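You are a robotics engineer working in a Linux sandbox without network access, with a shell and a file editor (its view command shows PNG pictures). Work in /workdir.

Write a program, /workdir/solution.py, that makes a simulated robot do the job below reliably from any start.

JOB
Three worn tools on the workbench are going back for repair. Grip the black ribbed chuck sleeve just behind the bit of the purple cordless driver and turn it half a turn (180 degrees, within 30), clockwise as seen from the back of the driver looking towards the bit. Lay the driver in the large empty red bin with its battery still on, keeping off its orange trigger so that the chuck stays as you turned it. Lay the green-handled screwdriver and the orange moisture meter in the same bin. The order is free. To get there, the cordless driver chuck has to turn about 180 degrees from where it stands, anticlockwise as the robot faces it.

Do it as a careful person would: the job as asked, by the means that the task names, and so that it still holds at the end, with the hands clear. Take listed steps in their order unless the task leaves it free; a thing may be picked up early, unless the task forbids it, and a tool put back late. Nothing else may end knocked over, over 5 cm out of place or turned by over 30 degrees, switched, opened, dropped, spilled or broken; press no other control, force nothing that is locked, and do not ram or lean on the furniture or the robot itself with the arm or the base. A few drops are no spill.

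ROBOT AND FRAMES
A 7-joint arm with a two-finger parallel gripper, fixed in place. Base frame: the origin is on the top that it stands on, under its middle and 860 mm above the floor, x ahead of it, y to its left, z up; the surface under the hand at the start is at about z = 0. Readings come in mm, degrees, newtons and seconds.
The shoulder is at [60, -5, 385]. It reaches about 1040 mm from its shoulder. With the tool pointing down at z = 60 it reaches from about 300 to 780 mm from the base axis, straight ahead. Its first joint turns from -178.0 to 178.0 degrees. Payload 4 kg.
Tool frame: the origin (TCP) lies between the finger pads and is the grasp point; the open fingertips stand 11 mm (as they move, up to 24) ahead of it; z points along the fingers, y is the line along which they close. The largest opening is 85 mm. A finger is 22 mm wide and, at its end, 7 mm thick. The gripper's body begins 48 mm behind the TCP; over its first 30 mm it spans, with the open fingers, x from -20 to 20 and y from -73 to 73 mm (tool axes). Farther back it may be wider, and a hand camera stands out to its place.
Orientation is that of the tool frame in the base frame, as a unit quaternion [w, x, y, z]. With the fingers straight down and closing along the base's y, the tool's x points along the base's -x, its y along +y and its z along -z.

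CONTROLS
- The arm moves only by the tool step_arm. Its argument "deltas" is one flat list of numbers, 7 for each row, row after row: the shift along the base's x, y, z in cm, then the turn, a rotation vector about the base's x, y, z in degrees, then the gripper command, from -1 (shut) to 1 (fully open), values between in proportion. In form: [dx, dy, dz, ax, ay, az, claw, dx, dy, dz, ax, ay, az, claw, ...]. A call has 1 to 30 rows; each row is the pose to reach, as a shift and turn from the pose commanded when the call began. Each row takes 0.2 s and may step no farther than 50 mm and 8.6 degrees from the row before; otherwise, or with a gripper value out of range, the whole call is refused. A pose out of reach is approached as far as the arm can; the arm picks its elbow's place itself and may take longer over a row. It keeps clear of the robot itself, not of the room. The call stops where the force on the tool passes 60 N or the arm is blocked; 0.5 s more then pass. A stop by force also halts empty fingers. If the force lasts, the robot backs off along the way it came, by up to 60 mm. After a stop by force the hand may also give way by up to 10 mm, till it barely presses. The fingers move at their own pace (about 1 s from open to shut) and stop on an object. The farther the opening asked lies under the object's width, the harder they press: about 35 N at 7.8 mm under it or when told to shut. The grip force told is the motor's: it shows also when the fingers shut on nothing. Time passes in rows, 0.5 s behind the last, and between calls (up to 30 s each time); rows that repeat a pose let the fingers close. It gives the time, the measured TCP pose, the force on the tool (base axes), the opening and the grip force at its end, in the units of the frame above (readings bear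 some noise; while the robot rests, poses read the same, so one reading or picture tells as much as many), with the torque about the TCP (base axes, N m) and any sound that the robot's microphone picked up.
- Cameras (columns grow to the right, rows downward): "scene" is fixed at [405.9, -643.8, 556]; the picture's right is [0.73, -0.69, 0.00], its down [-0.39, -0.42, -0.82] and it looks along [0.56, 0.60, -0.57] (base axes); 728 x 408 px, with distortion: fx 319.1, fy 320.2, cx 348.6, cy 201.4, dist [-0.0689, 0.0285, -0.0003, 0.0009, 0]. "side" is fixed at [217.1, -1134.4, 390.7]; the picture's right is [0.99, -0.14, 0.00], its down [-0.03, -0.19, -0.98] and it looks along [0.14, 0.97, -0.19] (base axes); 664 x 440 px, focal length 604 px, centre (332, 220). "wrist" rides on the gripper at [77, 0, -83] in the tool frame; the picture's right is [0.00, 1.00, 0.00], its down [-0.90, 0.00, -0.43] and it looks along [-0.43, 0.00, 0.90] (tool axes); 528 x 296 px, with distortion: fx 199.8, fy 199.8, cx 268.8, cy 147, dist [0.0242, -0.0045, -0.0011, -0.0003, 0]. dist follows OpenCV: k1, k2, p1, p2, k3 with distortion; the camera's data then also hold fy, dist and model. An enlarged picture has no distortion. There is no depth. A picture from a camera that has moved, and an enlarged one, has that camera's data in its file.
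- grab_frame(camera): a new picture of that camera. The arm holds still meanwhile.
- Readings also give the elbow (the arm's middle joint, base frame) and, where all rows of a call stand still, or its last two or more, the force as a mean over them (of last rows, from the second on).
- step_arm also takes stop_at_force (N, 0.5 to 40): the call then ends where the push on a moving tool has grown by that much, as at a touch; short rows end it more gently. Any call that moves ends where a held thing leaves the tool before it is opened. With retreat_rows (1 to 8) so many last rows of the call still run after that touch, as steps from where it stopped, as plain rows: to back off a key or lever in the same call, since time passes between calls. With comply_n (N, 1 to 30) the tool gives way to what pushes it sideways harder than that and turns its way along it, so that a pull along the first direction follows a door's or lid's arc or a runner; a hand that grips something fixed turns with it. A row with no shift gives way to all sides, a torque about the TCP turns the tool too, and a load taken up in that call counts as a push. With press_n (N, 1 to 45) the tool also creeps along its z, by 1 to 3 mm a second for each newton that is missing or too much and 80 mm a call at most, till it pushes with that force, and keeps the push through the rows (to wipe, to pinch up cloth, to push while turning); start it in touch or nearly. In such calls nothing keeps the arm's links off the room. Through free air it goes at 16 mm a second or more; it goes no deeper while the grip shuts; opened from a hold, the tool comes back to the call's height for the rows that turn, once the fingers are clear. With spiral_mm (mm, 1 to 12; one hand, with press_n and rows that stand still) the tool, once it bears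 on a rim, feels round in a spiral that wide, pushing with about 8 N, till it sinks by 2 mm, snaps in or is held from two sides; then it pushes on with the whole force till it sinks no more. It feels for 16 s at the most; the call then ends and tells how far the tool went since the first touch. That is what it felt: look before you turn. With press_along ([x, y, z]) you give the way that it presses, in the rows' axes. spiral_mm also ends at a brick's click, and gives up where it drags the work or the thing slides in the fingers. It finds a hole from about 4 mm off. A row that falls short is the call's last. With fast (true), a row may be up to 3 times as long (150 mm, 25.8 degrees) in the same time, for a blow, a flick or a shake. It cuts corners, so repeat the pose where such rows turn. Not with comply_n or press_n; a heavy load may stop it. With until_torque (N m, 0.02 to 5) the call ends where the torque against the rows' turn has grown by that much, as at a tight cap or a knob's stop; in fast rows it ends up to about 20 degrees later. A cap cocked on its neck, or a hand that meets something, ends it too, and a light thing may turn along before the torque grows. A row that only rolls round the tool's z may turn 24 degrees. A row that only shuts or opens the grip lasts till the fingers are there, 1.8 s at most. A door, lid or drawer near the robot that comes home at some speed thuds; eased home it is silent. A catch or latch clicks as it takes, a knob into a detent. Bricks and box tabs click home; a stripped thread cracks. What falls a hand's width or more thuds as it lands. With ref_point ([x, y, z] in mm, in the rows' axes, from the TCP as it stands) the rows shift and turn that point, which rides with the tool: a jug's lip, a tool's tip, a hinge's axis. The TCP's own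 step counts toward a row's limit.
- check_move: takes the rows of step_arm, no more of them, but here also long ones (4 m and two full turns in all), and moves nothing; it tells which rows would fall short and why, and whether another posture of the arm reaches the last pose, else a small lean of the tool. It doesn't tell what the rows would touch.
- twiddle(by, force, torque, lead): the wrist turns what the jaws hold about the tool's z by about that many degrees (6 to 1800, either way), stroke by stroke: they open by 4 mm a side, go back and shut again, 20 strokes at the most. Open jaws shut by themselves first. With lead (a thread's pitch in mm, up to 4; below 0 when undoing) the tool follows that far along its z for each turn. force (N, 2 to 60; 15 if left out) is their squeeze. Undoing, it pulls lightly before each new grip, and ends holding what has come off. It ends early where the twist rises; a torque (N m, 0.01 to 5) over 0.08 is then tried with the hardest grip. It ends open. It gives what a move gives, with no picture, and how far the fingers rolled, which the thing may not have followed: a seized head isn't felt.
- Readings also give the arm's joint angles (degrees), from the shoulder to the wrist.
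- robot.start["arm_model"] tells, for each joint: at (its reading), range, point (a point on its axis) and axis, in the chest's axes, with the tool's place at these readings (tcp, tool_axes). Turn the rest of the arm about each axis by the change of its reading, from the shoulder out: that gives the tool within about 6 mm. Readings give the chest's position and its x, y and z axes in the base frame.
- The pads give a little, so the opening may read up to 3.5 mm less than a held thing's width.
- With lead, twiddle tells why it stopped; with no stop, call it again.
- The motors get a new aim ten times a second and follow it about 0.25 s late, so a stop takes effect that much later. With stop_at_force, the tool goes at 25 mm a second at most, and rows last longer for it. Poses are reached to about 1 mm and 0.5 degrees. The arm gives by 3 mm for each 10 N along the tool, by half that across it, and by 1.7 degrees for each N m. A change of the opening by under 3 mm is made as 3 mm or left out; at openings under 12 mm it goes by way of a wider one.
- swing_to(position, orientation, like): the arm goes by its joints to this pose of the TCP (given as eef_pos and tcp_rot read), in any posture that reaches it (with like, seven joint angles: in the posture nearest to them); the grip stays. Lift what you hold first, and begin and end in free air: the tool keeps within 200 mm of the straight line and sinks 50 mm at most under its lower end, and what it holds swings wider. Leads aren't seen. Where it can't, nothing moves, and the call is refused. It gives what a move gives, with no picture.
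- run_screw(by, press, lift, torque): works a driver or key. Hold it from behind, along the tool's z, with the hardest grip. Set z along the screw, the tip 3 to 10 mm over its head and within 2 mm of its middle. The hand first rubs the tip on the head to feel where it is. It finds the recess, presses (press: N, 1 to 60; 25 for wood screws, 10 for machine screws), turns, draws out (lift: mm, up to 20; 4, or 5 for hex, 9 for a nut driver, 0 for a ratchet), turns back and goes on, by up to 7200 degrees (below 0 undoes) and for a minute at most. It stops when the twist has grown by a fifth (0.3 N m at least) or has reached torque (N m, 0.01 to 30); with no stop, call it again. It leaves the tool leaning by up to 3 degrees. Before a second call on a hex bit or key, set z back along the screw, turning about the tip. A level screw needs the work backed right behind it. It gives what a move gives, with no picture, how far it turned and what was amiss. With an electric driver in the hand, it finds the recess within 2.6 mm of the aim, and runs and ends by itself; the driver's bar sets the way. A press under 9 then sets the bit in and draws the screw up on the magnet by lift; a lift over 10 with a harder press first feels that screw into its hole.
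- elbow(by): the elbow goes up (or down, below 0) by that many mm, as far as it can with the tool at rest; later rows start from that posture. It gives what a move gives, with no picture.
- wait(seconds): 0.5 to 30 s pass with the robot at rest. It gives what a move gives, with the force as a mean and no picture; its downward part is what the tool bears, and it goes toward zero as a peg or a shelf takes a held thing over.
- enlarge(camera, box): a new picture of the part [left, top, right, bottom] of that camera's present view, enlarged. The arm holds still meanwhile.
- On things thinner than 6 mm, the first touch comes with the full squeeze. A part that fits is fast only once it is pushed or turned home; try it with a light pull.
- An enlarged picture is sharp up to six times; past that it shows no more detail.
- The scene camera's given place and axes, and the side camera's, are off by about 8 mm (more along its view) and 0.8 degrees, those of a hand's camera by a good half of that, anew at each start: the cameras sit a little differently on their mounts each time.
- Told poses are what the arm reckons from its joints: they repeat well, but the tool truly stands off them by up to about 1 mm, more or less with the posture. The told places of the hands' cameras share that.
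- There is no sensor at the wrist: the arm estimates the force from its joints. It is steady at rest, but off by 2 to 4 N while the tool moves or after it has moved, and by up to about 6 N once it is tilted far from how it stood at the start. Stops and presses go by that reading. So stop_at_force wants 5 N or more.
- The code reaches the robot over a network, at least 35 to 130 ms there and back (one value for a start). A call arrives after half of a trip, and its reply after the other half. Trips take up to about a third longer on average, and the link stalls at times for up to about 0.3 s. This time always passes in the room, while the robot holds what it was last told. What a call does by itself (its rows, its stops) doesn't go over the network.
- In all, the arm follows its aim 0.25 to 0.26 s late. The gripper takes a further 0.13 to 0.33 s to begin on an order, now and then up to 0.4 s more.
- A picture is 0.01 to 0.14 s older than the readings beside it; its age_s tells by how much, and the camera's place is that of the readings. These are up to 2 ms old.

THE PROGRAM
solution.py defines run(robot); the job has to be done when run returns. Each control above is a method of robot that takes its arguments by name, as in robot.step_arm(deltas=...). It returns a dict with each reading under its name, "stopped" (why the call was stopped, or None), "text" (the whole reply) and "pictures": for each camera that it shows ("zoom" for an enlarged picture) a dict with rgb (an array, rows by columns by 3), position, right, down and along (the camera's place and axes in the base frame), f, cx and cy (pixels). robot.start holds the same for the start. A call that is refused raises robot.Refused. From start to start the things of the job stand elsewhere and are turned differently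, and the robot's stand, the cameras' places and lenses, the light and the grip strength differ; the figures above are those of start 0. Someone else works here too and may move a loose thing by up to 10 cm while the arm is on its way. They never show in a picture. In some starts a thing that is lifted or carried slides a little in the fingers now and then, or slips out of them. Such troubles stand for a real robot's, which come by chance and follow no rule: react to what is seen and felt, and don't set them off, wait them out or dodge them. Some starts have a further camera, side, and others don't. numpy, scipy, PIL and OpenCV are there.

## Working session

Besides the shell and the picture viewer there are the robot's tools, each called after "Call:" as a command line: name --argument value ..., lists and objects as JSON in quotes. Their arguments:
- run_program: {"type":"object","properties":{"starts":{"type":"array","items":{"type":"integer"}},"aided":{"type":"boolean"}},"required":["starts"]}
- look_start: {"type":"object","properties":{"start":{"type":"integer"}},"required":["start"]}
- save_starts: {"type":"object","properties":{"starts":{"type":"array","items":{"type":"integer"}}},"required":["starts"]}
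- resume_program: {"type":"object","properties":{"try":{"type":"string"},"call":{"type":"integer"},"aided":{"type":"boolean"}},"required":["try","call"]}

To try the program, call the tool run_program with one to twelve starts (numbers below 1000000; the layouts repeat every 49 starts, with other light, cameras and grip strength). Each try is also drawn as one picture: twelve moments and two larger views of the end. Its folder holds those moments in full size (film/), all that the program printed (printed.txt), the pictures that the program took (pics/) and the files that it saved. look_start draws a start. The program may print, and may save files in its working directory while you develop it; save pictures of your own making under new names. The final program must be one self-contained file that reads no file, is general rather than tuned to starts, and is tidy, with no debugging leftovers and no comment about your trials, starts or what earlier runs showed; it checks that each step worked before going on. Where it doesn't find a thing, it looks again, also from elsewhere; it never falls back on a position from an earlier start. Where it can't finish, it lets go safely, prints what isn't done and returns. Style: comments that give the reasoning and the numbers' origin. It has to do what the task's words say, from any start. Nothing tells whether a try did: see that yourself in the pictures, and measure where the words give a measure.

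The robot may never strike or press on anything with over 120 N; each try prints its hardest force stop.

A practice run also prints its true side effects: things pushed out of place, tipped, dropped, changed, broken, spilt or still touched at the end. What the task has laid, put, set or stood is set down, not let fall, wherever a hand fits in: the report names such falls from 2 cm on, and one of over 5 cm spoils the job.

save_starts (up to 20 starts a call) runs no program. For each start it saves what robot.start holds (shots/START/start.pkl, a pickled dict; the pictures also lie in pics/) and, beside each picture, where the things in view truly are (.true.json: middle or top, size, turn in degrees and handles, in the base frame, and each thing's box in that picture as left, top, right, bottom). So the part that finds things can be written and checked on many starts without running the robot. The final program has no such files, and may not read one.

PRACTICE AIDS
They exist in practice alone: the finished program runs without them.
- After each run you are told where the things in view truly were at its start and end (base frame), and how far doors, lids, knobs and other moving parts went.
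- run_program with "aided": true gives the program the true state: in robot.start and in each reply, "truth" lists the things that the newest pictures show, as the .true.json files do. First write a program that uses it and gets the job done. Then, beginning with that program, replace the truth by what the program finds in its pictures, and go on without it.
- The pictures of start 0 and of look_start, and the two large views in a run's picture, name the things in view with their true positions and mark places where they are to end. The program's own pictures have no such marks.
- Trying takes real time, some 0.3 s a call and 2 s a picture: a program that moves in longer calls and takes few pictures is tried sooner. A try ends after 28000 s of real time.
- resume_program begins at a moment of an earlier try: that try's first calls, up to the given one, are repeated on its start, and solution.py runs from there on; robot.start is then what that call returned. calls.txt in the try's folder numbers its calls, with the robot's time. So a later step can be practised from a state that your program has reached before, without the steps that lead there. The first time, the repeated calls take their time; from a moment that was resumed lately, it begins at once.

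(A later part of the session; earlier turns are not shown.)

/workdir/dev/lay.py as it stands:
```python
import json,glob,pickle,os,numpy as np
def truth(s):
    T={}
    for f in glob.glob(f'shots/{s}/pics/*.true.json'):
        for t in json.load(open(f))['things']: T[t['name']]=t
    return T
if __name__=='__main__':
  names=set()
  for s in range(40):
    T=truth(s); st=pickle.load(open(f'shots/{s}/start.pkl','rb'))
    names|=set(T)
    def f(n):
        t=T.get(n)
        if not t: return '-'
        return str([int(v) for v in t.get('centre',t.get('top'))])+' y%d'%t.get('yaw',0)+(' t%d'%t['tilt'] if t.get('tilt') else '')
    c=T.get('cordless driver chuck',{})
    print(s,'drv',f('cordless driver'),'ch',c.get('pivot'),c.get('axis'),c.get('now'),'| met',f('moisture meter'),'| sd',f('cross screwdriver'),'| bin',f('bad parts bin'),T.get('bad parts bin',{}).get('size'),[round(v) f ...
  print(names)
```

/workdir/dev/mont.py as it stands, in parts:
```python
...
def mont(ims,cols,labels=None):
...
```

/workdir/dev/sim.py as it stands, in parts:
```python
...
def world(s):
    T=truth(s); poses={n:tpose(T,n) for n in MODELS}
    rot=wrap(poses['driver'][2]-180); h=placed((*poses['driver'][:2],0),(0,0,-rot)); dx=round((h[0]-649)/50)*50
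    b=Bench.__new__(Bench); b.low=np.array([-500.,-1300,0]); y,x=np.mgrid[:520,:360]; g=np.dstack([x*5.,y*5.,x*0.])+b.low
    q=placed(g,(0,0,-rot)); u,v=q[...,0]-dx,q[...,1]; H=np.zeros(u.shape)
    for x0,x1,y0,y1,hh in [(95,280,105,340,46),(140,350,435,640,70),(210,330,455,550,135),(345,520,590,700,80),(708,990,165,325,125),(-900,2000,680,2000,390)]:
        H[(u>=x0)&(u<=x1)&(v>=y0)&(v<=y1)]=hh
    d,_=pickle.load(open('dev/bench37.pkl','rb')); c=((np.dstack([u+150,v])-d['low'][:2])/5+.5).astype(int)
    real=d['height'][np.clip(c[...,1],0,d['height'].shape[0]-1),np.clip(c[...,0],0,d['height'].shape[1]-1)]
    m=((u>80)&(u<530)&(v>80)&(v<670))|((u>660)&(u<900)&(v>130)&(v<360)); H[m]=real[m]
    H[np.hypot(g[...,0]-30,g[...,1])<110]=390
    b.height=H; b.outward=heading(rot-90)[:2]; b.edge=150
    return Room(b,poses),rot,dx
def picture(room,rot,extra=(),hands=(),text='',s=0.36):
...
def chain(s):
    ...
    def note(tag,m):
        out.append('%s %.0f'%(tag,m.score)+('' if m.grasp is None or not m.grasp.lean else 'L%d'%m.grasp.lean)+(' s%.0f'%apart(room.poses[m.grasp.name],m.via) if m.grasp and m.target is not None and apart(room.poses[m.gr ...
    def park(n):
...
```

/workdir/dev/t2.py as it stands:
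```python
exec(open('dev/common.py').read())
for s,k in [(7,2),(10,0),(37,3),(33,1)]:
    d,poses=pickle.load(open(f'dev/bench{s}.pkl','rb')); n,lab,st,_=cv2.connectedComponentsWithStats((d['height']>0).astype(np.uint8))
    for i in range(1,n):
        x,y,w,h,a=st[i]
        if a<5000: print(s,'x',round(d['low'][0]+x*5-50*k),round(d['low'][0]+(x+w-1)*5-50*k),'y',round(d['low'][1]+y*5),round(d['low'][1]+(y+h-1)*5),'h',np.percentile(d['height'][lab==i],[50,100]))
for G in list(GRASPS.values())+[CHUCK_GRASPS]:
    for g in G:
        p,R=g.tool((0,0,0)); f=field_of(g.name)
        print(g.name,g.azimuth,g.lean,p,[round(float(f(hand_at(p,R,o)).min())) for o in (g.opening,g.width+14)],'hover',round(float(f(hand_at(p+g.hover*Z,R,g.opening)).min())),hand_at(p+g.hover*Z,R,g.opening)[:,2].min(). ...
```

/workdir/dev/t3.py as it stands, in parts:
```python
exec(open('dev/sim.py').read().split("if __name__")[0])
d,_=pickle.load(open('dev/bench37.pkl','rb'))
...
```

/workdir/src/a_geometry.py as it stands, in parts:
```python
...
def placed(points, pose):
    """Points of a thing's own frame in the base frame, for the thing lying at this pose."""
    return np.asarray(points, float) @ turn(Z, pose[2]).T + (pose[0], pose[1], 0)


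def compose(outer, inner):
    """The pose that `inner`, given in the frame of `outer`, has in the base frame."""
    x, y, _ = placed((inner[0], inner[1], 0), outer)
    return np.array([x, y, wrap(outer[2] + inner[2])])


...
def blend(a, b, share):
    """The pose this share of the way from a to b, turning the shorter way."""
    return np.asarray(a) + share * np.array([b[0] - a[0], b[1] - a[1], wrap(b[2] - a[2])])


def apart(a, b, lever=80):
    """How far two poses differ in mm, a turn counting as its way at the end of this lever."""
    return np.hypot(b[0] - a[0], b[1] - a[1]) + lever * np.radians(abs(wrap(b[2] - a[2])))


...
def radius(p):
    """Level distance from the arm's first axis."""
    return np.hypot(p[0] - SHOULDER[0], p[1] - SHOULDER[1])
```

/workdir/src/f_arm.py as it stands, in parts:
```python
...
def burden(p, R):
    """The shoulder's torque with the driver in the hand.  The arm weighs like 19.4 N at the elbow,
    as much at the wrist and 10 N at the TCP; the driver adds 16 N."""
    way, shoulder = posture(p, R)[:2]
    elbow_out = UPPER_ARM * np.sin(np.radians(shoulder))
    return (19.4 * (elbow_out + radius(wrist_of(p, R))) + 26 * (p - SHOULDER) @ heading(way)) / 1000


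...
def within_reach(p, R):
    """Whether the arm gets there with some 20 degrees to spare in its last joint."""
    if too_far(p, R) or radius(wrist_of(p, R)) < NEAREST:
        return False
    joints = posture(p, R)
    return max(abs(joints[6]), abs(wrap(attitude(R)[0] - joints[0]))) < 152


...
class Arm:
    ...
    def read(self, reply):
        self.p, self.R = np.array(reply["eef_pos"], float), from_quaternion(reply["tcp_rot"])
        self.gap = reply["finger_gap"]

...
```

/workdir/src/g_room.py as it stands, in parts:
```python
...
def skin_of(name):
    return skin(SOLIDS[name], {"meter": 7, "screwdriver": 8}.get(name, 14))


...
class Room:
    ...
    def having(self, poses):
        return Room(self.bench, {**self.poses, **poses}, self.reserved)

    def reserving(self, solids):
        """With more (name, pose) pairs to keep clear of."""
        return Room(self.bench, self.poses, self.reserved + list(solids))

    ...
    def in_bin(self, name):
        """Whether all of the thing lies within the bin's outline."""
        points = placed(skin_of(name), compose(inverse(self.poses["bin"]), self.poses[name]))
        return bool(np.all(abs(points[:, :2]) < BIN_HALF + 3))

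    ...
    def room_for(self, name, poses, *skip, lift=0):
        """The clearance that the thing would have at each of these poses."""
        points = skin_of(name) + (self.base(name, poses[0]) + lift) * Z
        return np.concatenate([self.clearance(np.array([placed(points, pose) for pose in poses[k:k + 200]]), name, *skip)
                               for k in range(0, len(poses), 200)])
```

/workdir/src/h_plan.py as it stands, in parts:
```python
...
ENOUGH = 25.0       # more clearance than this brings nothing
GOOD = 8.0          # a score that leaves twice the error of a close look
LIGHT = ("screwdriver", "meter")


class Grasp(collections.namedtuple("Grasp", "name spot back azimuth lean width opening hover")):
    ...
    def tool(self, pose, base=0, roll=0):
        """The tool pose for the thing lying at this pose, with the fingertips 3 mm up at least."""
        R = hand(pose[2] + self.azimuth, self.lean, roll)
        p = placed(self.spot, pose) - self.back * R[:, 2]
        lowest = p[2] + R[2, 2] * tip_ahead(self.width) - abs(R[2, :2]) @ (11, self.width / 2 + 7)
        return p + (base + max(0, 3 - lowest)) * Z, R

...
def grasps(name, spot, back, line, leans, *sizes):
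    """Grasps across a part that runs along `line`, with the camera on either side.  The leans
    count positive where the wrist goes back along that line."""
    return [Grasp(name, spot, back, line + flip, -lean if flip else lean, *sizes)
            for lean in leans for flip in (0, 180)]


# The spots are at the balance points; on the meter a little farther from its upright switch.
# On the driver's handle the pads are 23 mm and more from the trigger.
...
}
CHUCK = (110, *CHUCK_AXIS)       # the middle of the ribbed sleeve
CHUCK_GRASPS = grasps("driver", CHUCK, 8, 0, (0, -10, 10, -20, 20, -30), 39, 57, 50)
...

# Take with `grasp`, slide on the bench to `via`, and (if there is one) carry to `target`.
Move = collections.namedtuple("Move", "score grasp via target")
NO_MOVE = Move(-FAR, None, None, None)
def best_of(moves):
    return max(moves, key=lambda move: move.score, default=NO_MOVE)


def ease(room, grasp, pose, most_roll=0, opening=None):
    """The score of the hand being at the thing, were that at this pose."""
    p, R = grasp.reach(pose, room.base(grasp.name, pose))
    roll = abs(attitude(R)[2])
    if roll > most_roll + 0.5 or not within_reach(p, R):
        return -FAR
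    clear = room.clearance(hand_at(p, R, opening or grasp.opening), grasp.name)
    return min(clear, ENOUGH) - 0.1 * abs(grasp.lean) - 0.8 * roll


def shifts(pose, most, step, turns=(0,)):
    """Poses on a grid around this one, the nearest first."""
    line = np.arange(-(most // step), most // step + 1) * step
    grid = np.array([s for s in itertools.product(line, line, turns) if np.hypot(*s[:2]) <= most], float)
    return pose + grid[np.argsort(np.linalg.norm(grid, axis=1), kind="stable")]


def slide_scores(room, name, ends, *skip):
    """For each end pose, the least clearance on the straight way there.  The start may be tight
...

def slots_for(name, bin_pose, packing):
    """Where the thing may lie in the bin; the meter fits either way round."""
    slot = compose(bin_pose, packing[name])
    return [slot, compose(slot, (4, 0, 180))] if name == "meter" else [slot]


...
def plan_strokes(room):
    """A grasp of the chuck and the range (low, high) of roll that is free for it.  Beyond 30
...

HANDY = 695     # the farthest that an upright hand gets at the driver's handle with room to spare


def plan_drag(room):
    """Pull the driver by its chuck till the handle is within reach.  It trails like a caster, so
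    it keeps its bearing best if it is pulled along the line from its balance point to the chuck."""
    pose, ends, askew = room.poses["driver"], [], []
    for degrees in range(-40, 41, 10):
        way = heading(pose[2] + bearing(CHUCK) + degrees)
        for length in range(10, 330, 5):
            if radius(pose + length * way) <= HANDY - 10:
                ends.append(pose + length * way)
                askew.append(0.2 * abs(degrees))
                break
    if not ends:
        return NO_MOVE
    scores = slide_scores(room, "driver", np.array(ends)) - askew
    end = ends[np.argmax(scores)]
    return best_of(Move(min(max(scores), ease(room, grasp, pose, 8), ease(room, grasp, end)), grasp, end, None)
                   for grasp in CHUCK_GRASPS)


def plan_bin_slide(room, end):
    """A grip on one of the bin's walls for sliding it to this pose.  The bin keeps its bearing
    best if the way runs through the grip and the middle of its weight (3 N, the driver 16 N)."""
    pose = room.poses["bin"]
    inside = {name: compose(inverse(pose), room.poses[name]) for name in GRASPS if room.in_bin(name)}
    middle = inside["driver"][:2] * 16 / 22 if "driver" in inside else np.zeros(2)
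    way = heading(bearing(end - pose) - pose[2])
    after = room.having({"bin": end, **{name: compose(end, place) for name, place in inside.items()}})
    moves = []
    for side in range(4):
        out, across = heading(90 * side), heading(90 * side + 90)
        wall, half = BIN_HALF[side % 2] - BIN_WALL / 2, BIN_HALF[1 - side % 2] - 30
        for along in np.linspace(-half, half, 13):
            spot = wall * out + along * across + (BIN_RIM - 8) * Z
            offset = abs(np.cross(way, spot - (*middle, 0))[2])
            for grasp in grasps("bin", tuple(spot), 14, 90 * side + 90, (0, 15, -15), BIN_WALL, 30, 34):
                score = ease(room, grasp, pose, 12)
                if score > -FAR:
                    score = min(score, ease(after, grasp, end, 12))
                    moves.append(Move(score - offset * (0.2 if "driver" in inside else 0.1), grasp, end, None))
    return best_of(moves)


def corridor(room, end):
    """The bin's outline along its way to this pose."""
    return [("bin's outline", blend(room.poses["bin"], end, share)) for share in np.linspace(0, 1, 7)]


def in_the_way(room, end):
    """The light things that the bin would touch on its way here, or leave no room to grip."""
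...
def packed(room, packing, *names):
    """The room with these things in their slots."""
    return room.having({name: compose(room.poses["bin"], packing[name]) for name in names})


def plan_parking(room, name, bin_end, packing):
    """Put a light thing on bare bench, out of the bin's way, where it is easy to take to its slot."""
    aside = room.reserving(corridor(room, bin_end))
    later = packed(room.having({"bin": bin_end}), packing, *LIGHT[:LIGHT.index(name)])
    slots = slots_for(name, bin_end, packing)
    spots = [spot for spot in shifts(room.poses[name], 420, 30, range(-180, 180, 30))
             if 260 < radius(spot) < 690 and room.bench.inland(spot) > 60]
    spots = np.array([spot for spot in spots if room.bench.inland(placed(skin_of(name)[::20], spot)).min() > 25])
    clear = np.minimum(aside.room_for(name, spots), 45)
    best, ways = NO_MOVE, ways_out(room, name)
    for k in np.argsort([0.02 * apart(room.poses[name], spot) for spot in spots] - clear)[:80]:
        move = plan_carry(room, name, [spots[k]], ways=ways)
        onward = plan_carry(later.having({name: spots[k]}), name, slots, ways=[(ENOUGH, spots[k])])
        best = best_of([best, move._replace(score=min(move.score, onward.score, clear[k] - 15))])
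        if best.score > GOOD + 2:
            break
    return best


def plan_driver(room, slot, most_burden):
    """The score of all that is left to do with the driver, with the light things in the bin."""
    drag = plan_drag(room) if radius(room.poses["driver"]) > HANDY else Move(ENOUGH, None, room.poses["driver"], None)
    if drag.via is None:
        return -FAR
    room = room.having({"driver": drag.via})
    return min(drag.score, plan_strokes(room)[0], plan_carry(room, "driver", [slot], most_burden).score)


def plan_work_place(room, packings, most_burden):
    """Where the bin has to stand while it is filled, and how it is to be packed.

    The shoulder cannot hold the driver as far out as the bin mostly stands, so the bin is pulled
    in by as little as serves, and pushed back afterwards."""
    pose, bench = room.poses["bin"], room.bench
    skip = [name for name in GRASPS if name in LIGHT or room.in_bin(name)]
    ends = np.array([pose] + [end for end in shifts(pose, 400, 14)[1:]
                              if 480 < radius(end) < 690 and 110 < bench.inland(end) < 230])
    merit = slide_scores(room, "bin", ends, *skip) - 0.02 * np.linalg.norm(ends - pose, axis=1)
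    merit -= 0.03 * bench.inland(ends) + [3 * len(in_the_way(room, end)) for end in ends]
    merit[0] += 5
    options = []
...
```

```bash
cd /workdir && python3 - <<'EOF'
s=open('src/h_plan.py').read()
i=s.index('def shifts(pose'); j=s.index('def slots_for')
s=s[:i]+'''def shifts(pose, step, count, swivel=0, turns=0):
    """A grid of poses around this one: `count` steps each way and `turns` swivels each way."""
    grid = np.mgrid[-count:count + 1, -count:count + 1, -turns:turns + 1]
    return pose + np.moveaxis(grid, 0, -1) * (step, step, swivel)


def slide_room(room, name, poses, *skip):
    """The clearance at poses to which the thing is slid.  Where it lies may be tight through no
    fault of the way, so the way only has to widen from there, by 1 mm in 5."""
    start = room.poses[name]
    tight = max(ENOUGH - room.room_for(name, [start], *skip)[0], 0)
    grace = np.maximum([tight - 0.2 * apart(start, pose) for pose in poses], 0)
    return np.minimum(room.room_for(name, poses, *skip) + grace, ENOUGH)


def straight_slides(room, name, ends, *skip):
    """For each end pose, the least clearance on the straight way there."""
    return np.min([slide_room(room, name, [blend(room.poses[name], end, share) for end in ends], *skip)
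                   for share in np.linspace(1, 0, 7, endpoint=False)], 0)


class WaysOut:
    """The widest ways along the bench to poses at which a thing can be lifted.  The driver has
    to come nearer, often turning as it goes; a light thing only out from under the driver's bit."""

    TOLL = 0.25 * np.linalg.norm(np.mgrid[-1:2, -1:2, -1:2], axis=0)      # keeps the ways short

    def __init__(self, room, name):
        def headroom(poses):
            lifted = np.min([room.room_for(name, poses, lift=lift) for lift in (10, 20, 30)], 0)
            return np.where(lifted < room.room_for(name, poses) - 3, lifted, ENOUGH)

        pose = room.poses[name]
        if name == "driver":
            self.grid = shifts(pose, 13, 13, 8, 12)
        else:
            self.grid = shifts(pose, 12, 0 if headroom([pose])[0] > GOOD else 8)
        self.start = tuple(np.array(self.grid.shape[:3]) // 2)
        out = radius(np.moveaxis(self.grid, -1, 0))
        allowed = room.bench.inland(self.grid) >= min(60, room.bench.inland(pose) - 1)
        if name == "driver":
            allowed &= (out > min(radius(pose), 570) - 40) & (out < max(radius(pose) + 1, HANDY))
        clear = np.full(allowed.shape, -np.inf)
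        clear[allowed] = slide_room(room, name, self.grid[allowed])
        self.width = np.full(allowed.shape, -FAR)
        self.width[self.start] = ENOUGH
        for _ in range(2 * len(clear)):
            onward = ndimage.grey_dilation(self.width, structure=-self.TOLL, mode="constant", cval=-FAR)
            self.width = np.maximum(self.width, np.minimum(onward, clear))
        cells = np.argwhere(self.width > -GOOD)
        scores = self.width[tuple(cells.T)]
        if name != "driver":
            scores = np.minimum(scores, headroom(self.grid[tuple(cells.T)]))
        self.ends = [(scores[k], tuple(cells[k])) for k in np.argsort(-scores)]

    def way_to(self, cell):
        width, way = np.pad(self.width, 1, constant_values=-np.inf), [self.grid[cell]]
        while cell != self.start:
            around = width[tuple(slice(k, k + 3) for k in cell)] - self.TOLL
            around[around + self.TOLL <= self.width[cell]] = -np.inf
            cell = tuple(np.add(cell, np.unravel_index(around.argmax(), around.shape)) - 1)
            way.append(self.grid[cell])
        return way[::-1]


def plan_carry(room, name, targets, most_burden=MOST_BURDEN, ways=None):
    """The best way of taking the thing from where it lies to one of these poses."""
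    def bearable(grasp, pose):
        # The first test only saves time: a degree of lean gains less than 2.5 mm.
        return name != "driver" or (radius(pose) < 595 + 2.5 * abs(grasp.lean)
                                    and burden(*grasp.tool(pose)) <= most_burden)

    best, ways = NO_MOVE, ways or WaysOut(room, name)
    for grasp, target in itertools.product(GRASPS[name], targets):
        if not bearable(grasp, target):
            continue
        # In the bin the fingers open by just 7 mm a side, and their place is known better.
        score = ease(room, grasp, target, opening=grasp.width + 14) + 4
        if score > best.score:
            score = min(score, ease(room, grasp, room.poses[name], 12))
        ends = itertools.takewhile(lambda end: min(score, end[0]) > best.score, ways.ends)
        for sliding, cell in itertools.islice((end for end in ends if bearable(grasp, ways.grid[end[1]])), 5):
            way = ways.way_to(cell)
            holding = min(ease(room, grasp, pose, 12, grasp.width) for pose in way[::-3])
            best = best_of([best, Move(min(score, sliding, holding), grasp, way, target)])
    return best


'''+s[j:]
s=s.replace('''# Take with `grasp`, slide on the bench to `via`, and (if there is one) carry to `target`.
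Move = collections.namedtuple("Move", "score grasp via target")''','''# Take with `grasp`, slide through the poses of `way`, and (if there is one) carry to `target`.
Move = collections.namedtuple("Move", "score grasp way target")''')
s=s.replace('''HANDY = 695     # the farthest that an upright hand gets at the driver's handle with room to spare


''','')
s=s.replace('LIGHT = ("screwdriver", "meter")\n','LIGHT = ("screwdriver", "meter")\nHANDY = 695         # the farthest that an upright hand gets at the driver\'s handle, with 25 to spare\n')
s=s.replace('scores = slide_scores(room, "driver", np.array(ends)) - askew','scores = straight_slides(room, "driver", ends) - askew')
s=s.replace('ease(room, grasp, end)), grasp, end, None)','ease(room, grasp, end)), grasp, [pose, end], None)')
s=s.replace('else 0.1), grasp, end, None))','else 0.1), grasp, [pose, end], None))')
i=s.index('def plan_parking')
s=s[:i]+'''def plan_parking(room, name, bin_end, packing):
    """Put a light thing on bare bench, out of the bin's way, where it is easy to take to its slot."""
    pose, inland = room.poses[name], room.bench.inland
    later = packed(room.having({"bin": bin_end}), packing, *LIGHT[:LIGHT.index(name)])
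    spots = np.array([spot for spot in shifts(pose, 30, 14, 30, 6)[:, :, 1:].reshape(-1, 3)
                      if 260 < radius(spot) < 690 and inland(spot) > 60
                      and inland(placed(skin_of(name)[::20], spot)).min() > 25])
    clear = np.minimum(room.reserving(corridor(room, bin_end)).room_for(name, spots), 45)
    best, ways = NO_MOVE, WaysOut(room, name)
    for k in np.argsort([0.02 * apart(pose, spot) for spot in spots] - clear)[:80]:
        move = plan_carry(room, name, [spots[k]], ways=ways)
        if move.score > best.score:
            onward = plan_carry(later.having({name: spots[k]}), name, slots_for(name, bin_end, packing))
            best = best_of([best, move._replace(score=min(move.score, onward.score, clear[k] - 15))])
        if best.score > GOOD + 2:
            break
    return best


def plan_driver(room, slot, most_burden):
    """The score of all that is left to do with the driver, once the light things are in the bin."""
    score = ENOUGH
    if radius(room.poses["driver"]) > HANDY:
        drag = plan_drag(room)
        if drag.grasp is None:
            return -FAR
        score, room = drag.score, room.having({"driver": drag.way[-1]})
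    return min(score, plan_strokes(room)[0], plan_carry(room, "driver", [slot], most_burden).score)


def plan_work_place(room, packings, most_burden):
    """Where the bin has to stand while it is filled, and how it is to be packed.

    The shoulder cannot hold the driver as far out as the bin mostly stands, so the bin is pulled
    in by as little as serves, and pushed back afterwards."""
    pose, inland = room.poses["bin"], room.bench.inland
    most_burden -= 0.4        # 8 mm, for the bin may not end just where it was meant to

    def serves(end, packing):
        slots = {name: compose(end, slot) for name, slot in packing.items()}
        return (min(inland(slot) for slot in slots.values()) > 25 and radius(slots["driver"]) < 650
                and any(burden(*grasp.tool(slots["driver"])) < most_burden for grasp in GRASPS["driver"])
                and all(any(within_reach(*grasp.tool(slots[name])) for grasp in GRASPS[name][:6]) for name in LIGHT))

    def outcome(end, packing, to_beat):
        there, scores, parked = room.having({"bin": end}), [2 * GOOD], in_the_way(room, end)
        for name in LIGHT:
            if not room.in_bin(name) and name not in parked:      # at worst it is gripped anew on the way
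                scores.append(max(plan_carry(there, name, slots_for(name, end, packing)).score, GOOD))
            there = packed(there, packing, name)
        if min(scores) > to_beat:
            scores.append(plan_driver(there, compose(end, packing["driver"]), most_burden))
        return min(scores)

    # With its middle 110 mm behind the edge, the bin stands firm wherever the driver lies in it.
    ends = np.array([pose] + [end for end in shifts(pose, 14, 28).reshape(-1, 3)
                              if 480 < radius(end) < 690 and 110 < inland(end) < 230])
    merit = straight_slides(room, "bin", ends, *(name for name in GRASPS if name in LIGHT or room.in_bin(name)))
    merit += 0.05 * np.minimum(inland(ends), 150) - 0.02 * np.linalg.norm(ends - pose, axis=1)
    merit -= [2 * len(in_the_way(room, end)) for end in ends]
    merit[0] += 5             # best of all if it can stay
    # For each packing: the best place as such, and two that leave the driver more room on the bench.
    options = set()
    for number, packing in enumerate(packings):
        for bias in (0, -0.3 * inland(ends), -0.3 * inland(ends) + 0.1 * radius(ends.T)):
            serving = (k for k in np.argsort(-merit - bias) if serves(ends[k], packing))
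            options.update((k, number) for k in itertools.islice(serving, 1))
    best = -np.inf, None, None
    for k, number in sorted(options, key=lambda option: -merit[option[0]]):
        if merit[k] + 2 * GOOD < best[0] + 2:
            break
        total = merit[k] + outcome(ends[k], packings[number], best[0] - merit[k])
        best = max(best, (total, ends[k], packings[number]), key=lambda plan: plan[0])
    return best
'''
i=s.index('# The spots are'); j=s.index('CHUCK = (')
s=s[:i]+'''# The first spot of each thing is near its balance point, the others are for when that one is
# hemmed in.  The leans stop where the palm would meet the meter's upright switch or the driver's
# foot.  On the driver's handle the pads stay 25 mm and more from the trigger.
GRASPS = {
    "screwdriver": [grasp for x in (15, -8, 34) for grasp in
                    grasps("screwdriver", (x, 0, 15), 10, 0, (0, 13, -13, 26, -26, 38, -38), 32, 57, 42)],
    "meter": [grasp for x, back in ((8, 25), (24, 35), (38, 38), (-10, 5)) for grasp in
              grasps("meter", (x, 0, 15), 10, 0, (0, min(back, 13), -13, back, -26, -38), 56, 78, 36)],
    "driver": grasps("driver", (0, -2, 34), 3, 84, (0, 12, -12, 19, -24), 44, 72, 60),
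}
'''+s[j:]
s=s.replace('''    return min(clear, ENOUGH) - 0.1 * abs(grasp.lean) - 0.8 * roll''','''    off_balance = abs(grasp.spot[0] - GRASPS[grasp.name][0].spot[0]) if grasp.name in LIGHT else 0
    return min(clear, ENOUGH) - 0.1 * abs(grasp.lean) - 0.8 * roll - 0.25 * off_balance''')
open('src/h_plan.py','w').write(s)
s=open('dev/sim.py').read()
s=s.replace('m.via','m.way[-1]').replace("g[...,0]-30,g[...,1])<110","g[...,0]-30,g[...,1])<100")
s=s.replace("'L%d'%m.grasp.lean)+","'L%d'%m.grasp.lean)+(' x%d'%m.grasp.spot[0] if m.grasp and m.grasp.name in LIGHT and m.grasp.spot!=GRASPS[m.grasp.name][0].spot else '')+")
open('dev/sim.py','w').write(s)
EOF
python3 dev/t2.py | grep -E "^meter 0"; (timeout 560 python3 dev/sim.py dev/m1.png $(seq 0 19) > dev/o1.txt 2>&1 & timeout 560 python3 dev/sim.py dev/m2.png $(seq 20 39) > dev/o2.txt 2>&1; wait); cat dev/o1.txt dev/o2.txt
```

```text
meter 0 0 [ 8.  0. 25.] [11, 7] hover 49 47.0
meter 0 13 [ 5.75  0.   25.22] [11, 7] hover 49 45.0
meter 0 -13 [10.25  0.   25.22] [11, 7] hover 47 45.0
meter 0 25 [ 3.77  0.   26.01] [11, 7] hover 49 45.0
meter 0 -26 [12.38  0.   26.03] [11, 7] hover 49 45.0
meter 0 -38 [14.16  0.   25.74] [11, 7] hover 53 44.0
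meter 0 0 [24.  0. 25.] [11, 7] hover 60 47.0
meter 0 13 [21.75  0.   25.22] [11, 7] hover 60 45.0
meter 0 -13 [26.25  0.   25.22] [11, 7] hover 60 45.0
meter 0 35 [18.26  0.   25.91] [11, 7] hover 58 44.0
meter 0 -26 [28.38  0.   26.03] [11, 7] hover 60 45.0
meter 0 -38 [30.16  0.   25.74] [11, 7] hover 60 44.0
meter 0 0 [38.  0. 25.] [11, 7] hover 60 47.0
meter 0 13 [35.75  0.   25.22] [11, 7] hover 60 45.0
meter 0 -13 [40.25  0.   25.22] [11, 7] hover 60 45.0
meter 0 38 [31.84  0.   25.74] [11, 7] hover 60 44.0
meter 0 -26 [42.38  0.   26.03] [11, 7] hover 60 45.0
meter 0 -38 [44.16  0.   25.74] [11, 7] hover 60 44.0
meter 0 0 [-10.   0.  25.] [11, 7] hover 37 47.0
meter 0 5 [-10.87   0.    24.96] [11, 7] hover 37 46.0
meter 0 -13 [-7.75  0.   25.22] [11, 7] hover 35 45.0
meter 0 5 [-10.87   0.    24.96] [11, 7] hover 37 46.0
meter 0 -26 [-5.62  0.   26.03] [11, 7] hover 37 45.0
meter 0 -38 [-3.84  0.   25.74] [11, 7] hover 40 44.0
0 k0 4/2s W44 pk5 d75 in116 | pull 24 | s 22L-13 | m 20L13 x24 | drag 25 | turn 25  | drv 15 s102 | push 16
1 k2 5/3s W37 pk1 d169 in160 | pull 24 | park s 15L-26 | s 15L13 x34 | m 3L5 x-10!! | drag 25 | turn 25  | drv 13L24 s87 | push 25
2 k0 4/2s W46 pk5 d44 in134 | pull 25 | s 22L26 | m 21 | drag 25 | turn 25  | drv 15 s102 | push 20
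3 k1 2/2s W44 pk5 d50 in140 | park m 12L-38 x38 | pull 25 | s 22L-13 | m 21 | drag 25 | turn 25  | drv 15 s161 | push 20
4 k2 3/3s W40 pk0 d196 in136 | park s 18 | park m 19 | pull 25 | s 18L-13 | m 19 | drag 25 | turn 25  | drv 17L24 s87 | push 23
5 k2 5/3s W44 pk4 d102 in138 | park s 24 | pull 25 | s 24L-13 | m 19 s24 | drag 25 | turn 25  | drv 17L24 s87 | push 23
6 k0 2/2s W45 pk1 d20 in112 | pull 25 | s 19L-13 x34 | m 17 | drag 25 | turn 25  | drv 15 s102 | push 12
7 k2 5/3s W42 pk4 d224 in153 | park m 18 | pull 24 | s 24L13 | m 18 | drag 25 | turn 25  | drv 17L24 s87 | push 24
8 k1 3/2s W40 pk5 d113 in121 | park s 22 | pull 25 | s 22L13 | m 21 | drag 25 | turn 25  | drv 15 s113 | push 23
9 k0 2/6s W35 pk5 d115 in121 | park s 22 | pull 24 | s 22L-13 | park m -19L-13 x-10!! | m 18 x-10 | drag 25 | turn 25  | drv 15 s102 | push 21
10 k0 3/1s W52 pk1 d0 in158 | s 20 x34 | m 21 | drag 25 | turn 25  | drv 15 s102
11 k2 3/2s W43 pk0 d155 in132 | park s 24 | pull 24 | s 24L-13 | m 19 | drag 25 | turn 25  | drv 17L24 s87 | push 21
12 k1 4/2s W45 pk4 d102 in114 | pull 24 | s 24L13 | m 19 | drag 25 | turn 25  | drv 17L24 s77 | push 24
13 k0 3/2s W42 pk5 d44 in134 | park s 22 | pull 25 | s 22L13 | m 13 | drag 25 | turn 25  | drv 15 s102 | push 20
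14 k1 2/3s W40 pk7 d99 in134 | park s 25 | park m 12 | pull 25 | s 25 | m 12L13 | drag 25 | turn 25  | drv 15 s113 | push 23
15 k1 2/2s W44 pk4 d224 in158 | pull 24 | s 25 | m 19 | drag 25 | turn 25  | drv 17L24 s77 | push 21
16 k1 7/3s W41 pk0 d42 in124 | park s 25 | pull 25 | s 25 | m 19 | drag 25 | turn 25  | drv 17L24 s77 | push 23
17 k1 4/2s W37 pk0 d242 in123 | pull 24 | s 20 x34 | m 19 | drag 25 | turn 25  | drv 17L24 s80 | push 20
18 k1 2/2s W42 pk4 d141 in123 | park s 15 | pull 24 | s 15 | m 19 | drag 25 | turn 25  | drv 17L24 s77 | push 21
19 k2 3/2s W38 pk7 d171 in119 | pull 25 | s 24L-13 | m 12L13 | drag 25 | turn 25  | drv 15 s149 | push 22
20 k1 8/2s W44 pk1 d31 in153 | pull 24 | s 15L-13 x34 | m 21 | drag 25 | turn 25  | drv 13L24 s77 | push 14
21 k1 4/2s W44 pk5 d99 in134 | pull 25 | s 22L-13 | m 21 | drag 25 | turn 25  | drv 15 s113 | push 23
22 k1 4/3s W43 pk5 d44 in125 | park s 22 | pull 24 | s 22L-13 | m 21 | drag 25 | turn 25  | drv 15 s113 | push 21
23 k1 2/2s W11 pk4 d267 in118 | pull 23 | s 24L-13 | m 18L13 s43 | drag 25 | turn 25  | drv 14L12 s157 | push 19
24 k3 4/2s W33 pk4 d317 in131 | pull 21 | s 24L-13 | m 4L13 x38!! | drag 24L-10 | turn 25  | drv 17L24 s100 | push 15
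25 k1 3/1s W52 pk1 d0 in140 | s 15L38 | m 21 s34 | drag 25 | turn 25  | drv 15 s104
26 k1 4/3s W42 pk0 d140 in159 | park s 16 | park m 18 | pull 25 | s 16L-13 | m 18L13 | drag 25 | turn 25  | drv 17L24 s80 | push 23
27 k0 4/1s W52 pk4 d0 in140 | s 15L-13 x34 | m 19 | drag 25 | turn 25  | drv 17L24 s66
28 k2 2/2s W28 pk4 d210 in113 | park s 15 | pull 25 | s 25 | m 19 | drag 25 | turn 25  | drv 17L24 s87 | push 20
29 k1 3/1s W43 pk5 d157 in121 | pull 25 | s 21L-13 | m 21 | drag 25 | turn 25  | drv 15 s133 | push 22
30 k2 2/2s W41 pk1 d170 in120 | park s 20 | pull 24 | s 20L-13 | m 21 | drag 25 | turn 25  | drv 15 s146 | push 21
31 k1 2/6s W37 pk7 d99 in134 | pull 25 | s 13 | park m 0 x38!! | m 12L13 | drag 25 | turn 25  | drv 15 s113 | push 23
32 k0 3/2s W46 pk4 d58 in127 | pull 24 | s 24L-13 | m 19 | drag 25 | turn 25  | drv 17L24 s66 | push 22
33 k1 2/3s W41 pk0 d141 in128 | park s 24 | pull 24 | s 24L-13 | m 15L25 s34 | drag 25 | turn 25  | drv 17L24 s77 | push 20
34 k1 6/2s W35 pk0 d154 in120 | park m 19 | pull 24 | s 25 | m 19 | drag 25 | turn 25  | drv 17L24 s77 | push 20
35 k3 3/3s W29 pk7 d267 in121 | park m 12 | pull 19 | s 8 | m 12L13 | drag 18L10 | turn 22 (-20, 30) | drv 14L12 s223 | push 19
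36 k0 2/2s W41 pk1 d99 in118 | park m 21 | pull 24 | s 15 | m 21 | drag 25 | turn 25  | drv 15 s102 | push 21
37 k3 6/2s W43 pk0 d210 in130 | pull 24 | s 25 | m 19 | drag 24L-10 | turn 25  | drv 17L24 s103 | push 21
38 k2 2/2s W40 pk7 d171 in119 | park m 12 | pull 25 | s 25 | m 12L13 | drag 25 | turn 25  | drv 15 s149 | push 22
39 k3 7/3s W32 pk0 d328 in118 | park m 19 | pull 21 | s 25 | m 19 | drag 24L-10 | turn 25  | drv 17L24 s100 | push 14L15
```

```bash
cd /workdir && cat > dev/t4.py <<'EOF'
exec(open('dev/sim.py').read().split("if __name__")[0])
ims=[]
for s in [1,9,24,31,3,23]:
    room,rot,dx=world(s); m=room.poses['meter']; im=picture(room,rot,s=1.5); c=placed((*m[:2],0),(0,0,-rot)); x,y=int(c[0]*1.5),int((680-c[1])*1.5)
    ims.append(im[y-200:y+200,x-220:x+220])
    print(s,[(o,max((round(ease(room,g,m,12,o)),g.lean,g.spot[0]) for g in GRASPS['meter'])) for o in (78,70,64)])
cv2.imwrite('dev/m1.png',mont(ims,3,[1,9,24,31,3,23]))
EOF
python3 dev/t4.py
```

```text
1 [(78, (3, 5, -10)), (70, (5, 5, -10)), (64, (9, 5, -10))]
9 [(78, (-18, -13, -10)), (70, (-16, 0, 8)), (64, (-16, 0, 8))]
24 [(78, (4, 13, 38)), (70, (6, 13, 38)), (64, (8, 13, 38))]
31 [(78, (0, 0, 38)), (70, (4, 13, 38)), (64, (6, 38, 38))]
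3 [(78, (12, 38, 38)), (70, (15, 38, 24)), (64, (17, 38, 24))]
23 [(78, (22, 13, 8)), (70, (23, 0, 8)), (64, (21, 0, 24))]
```

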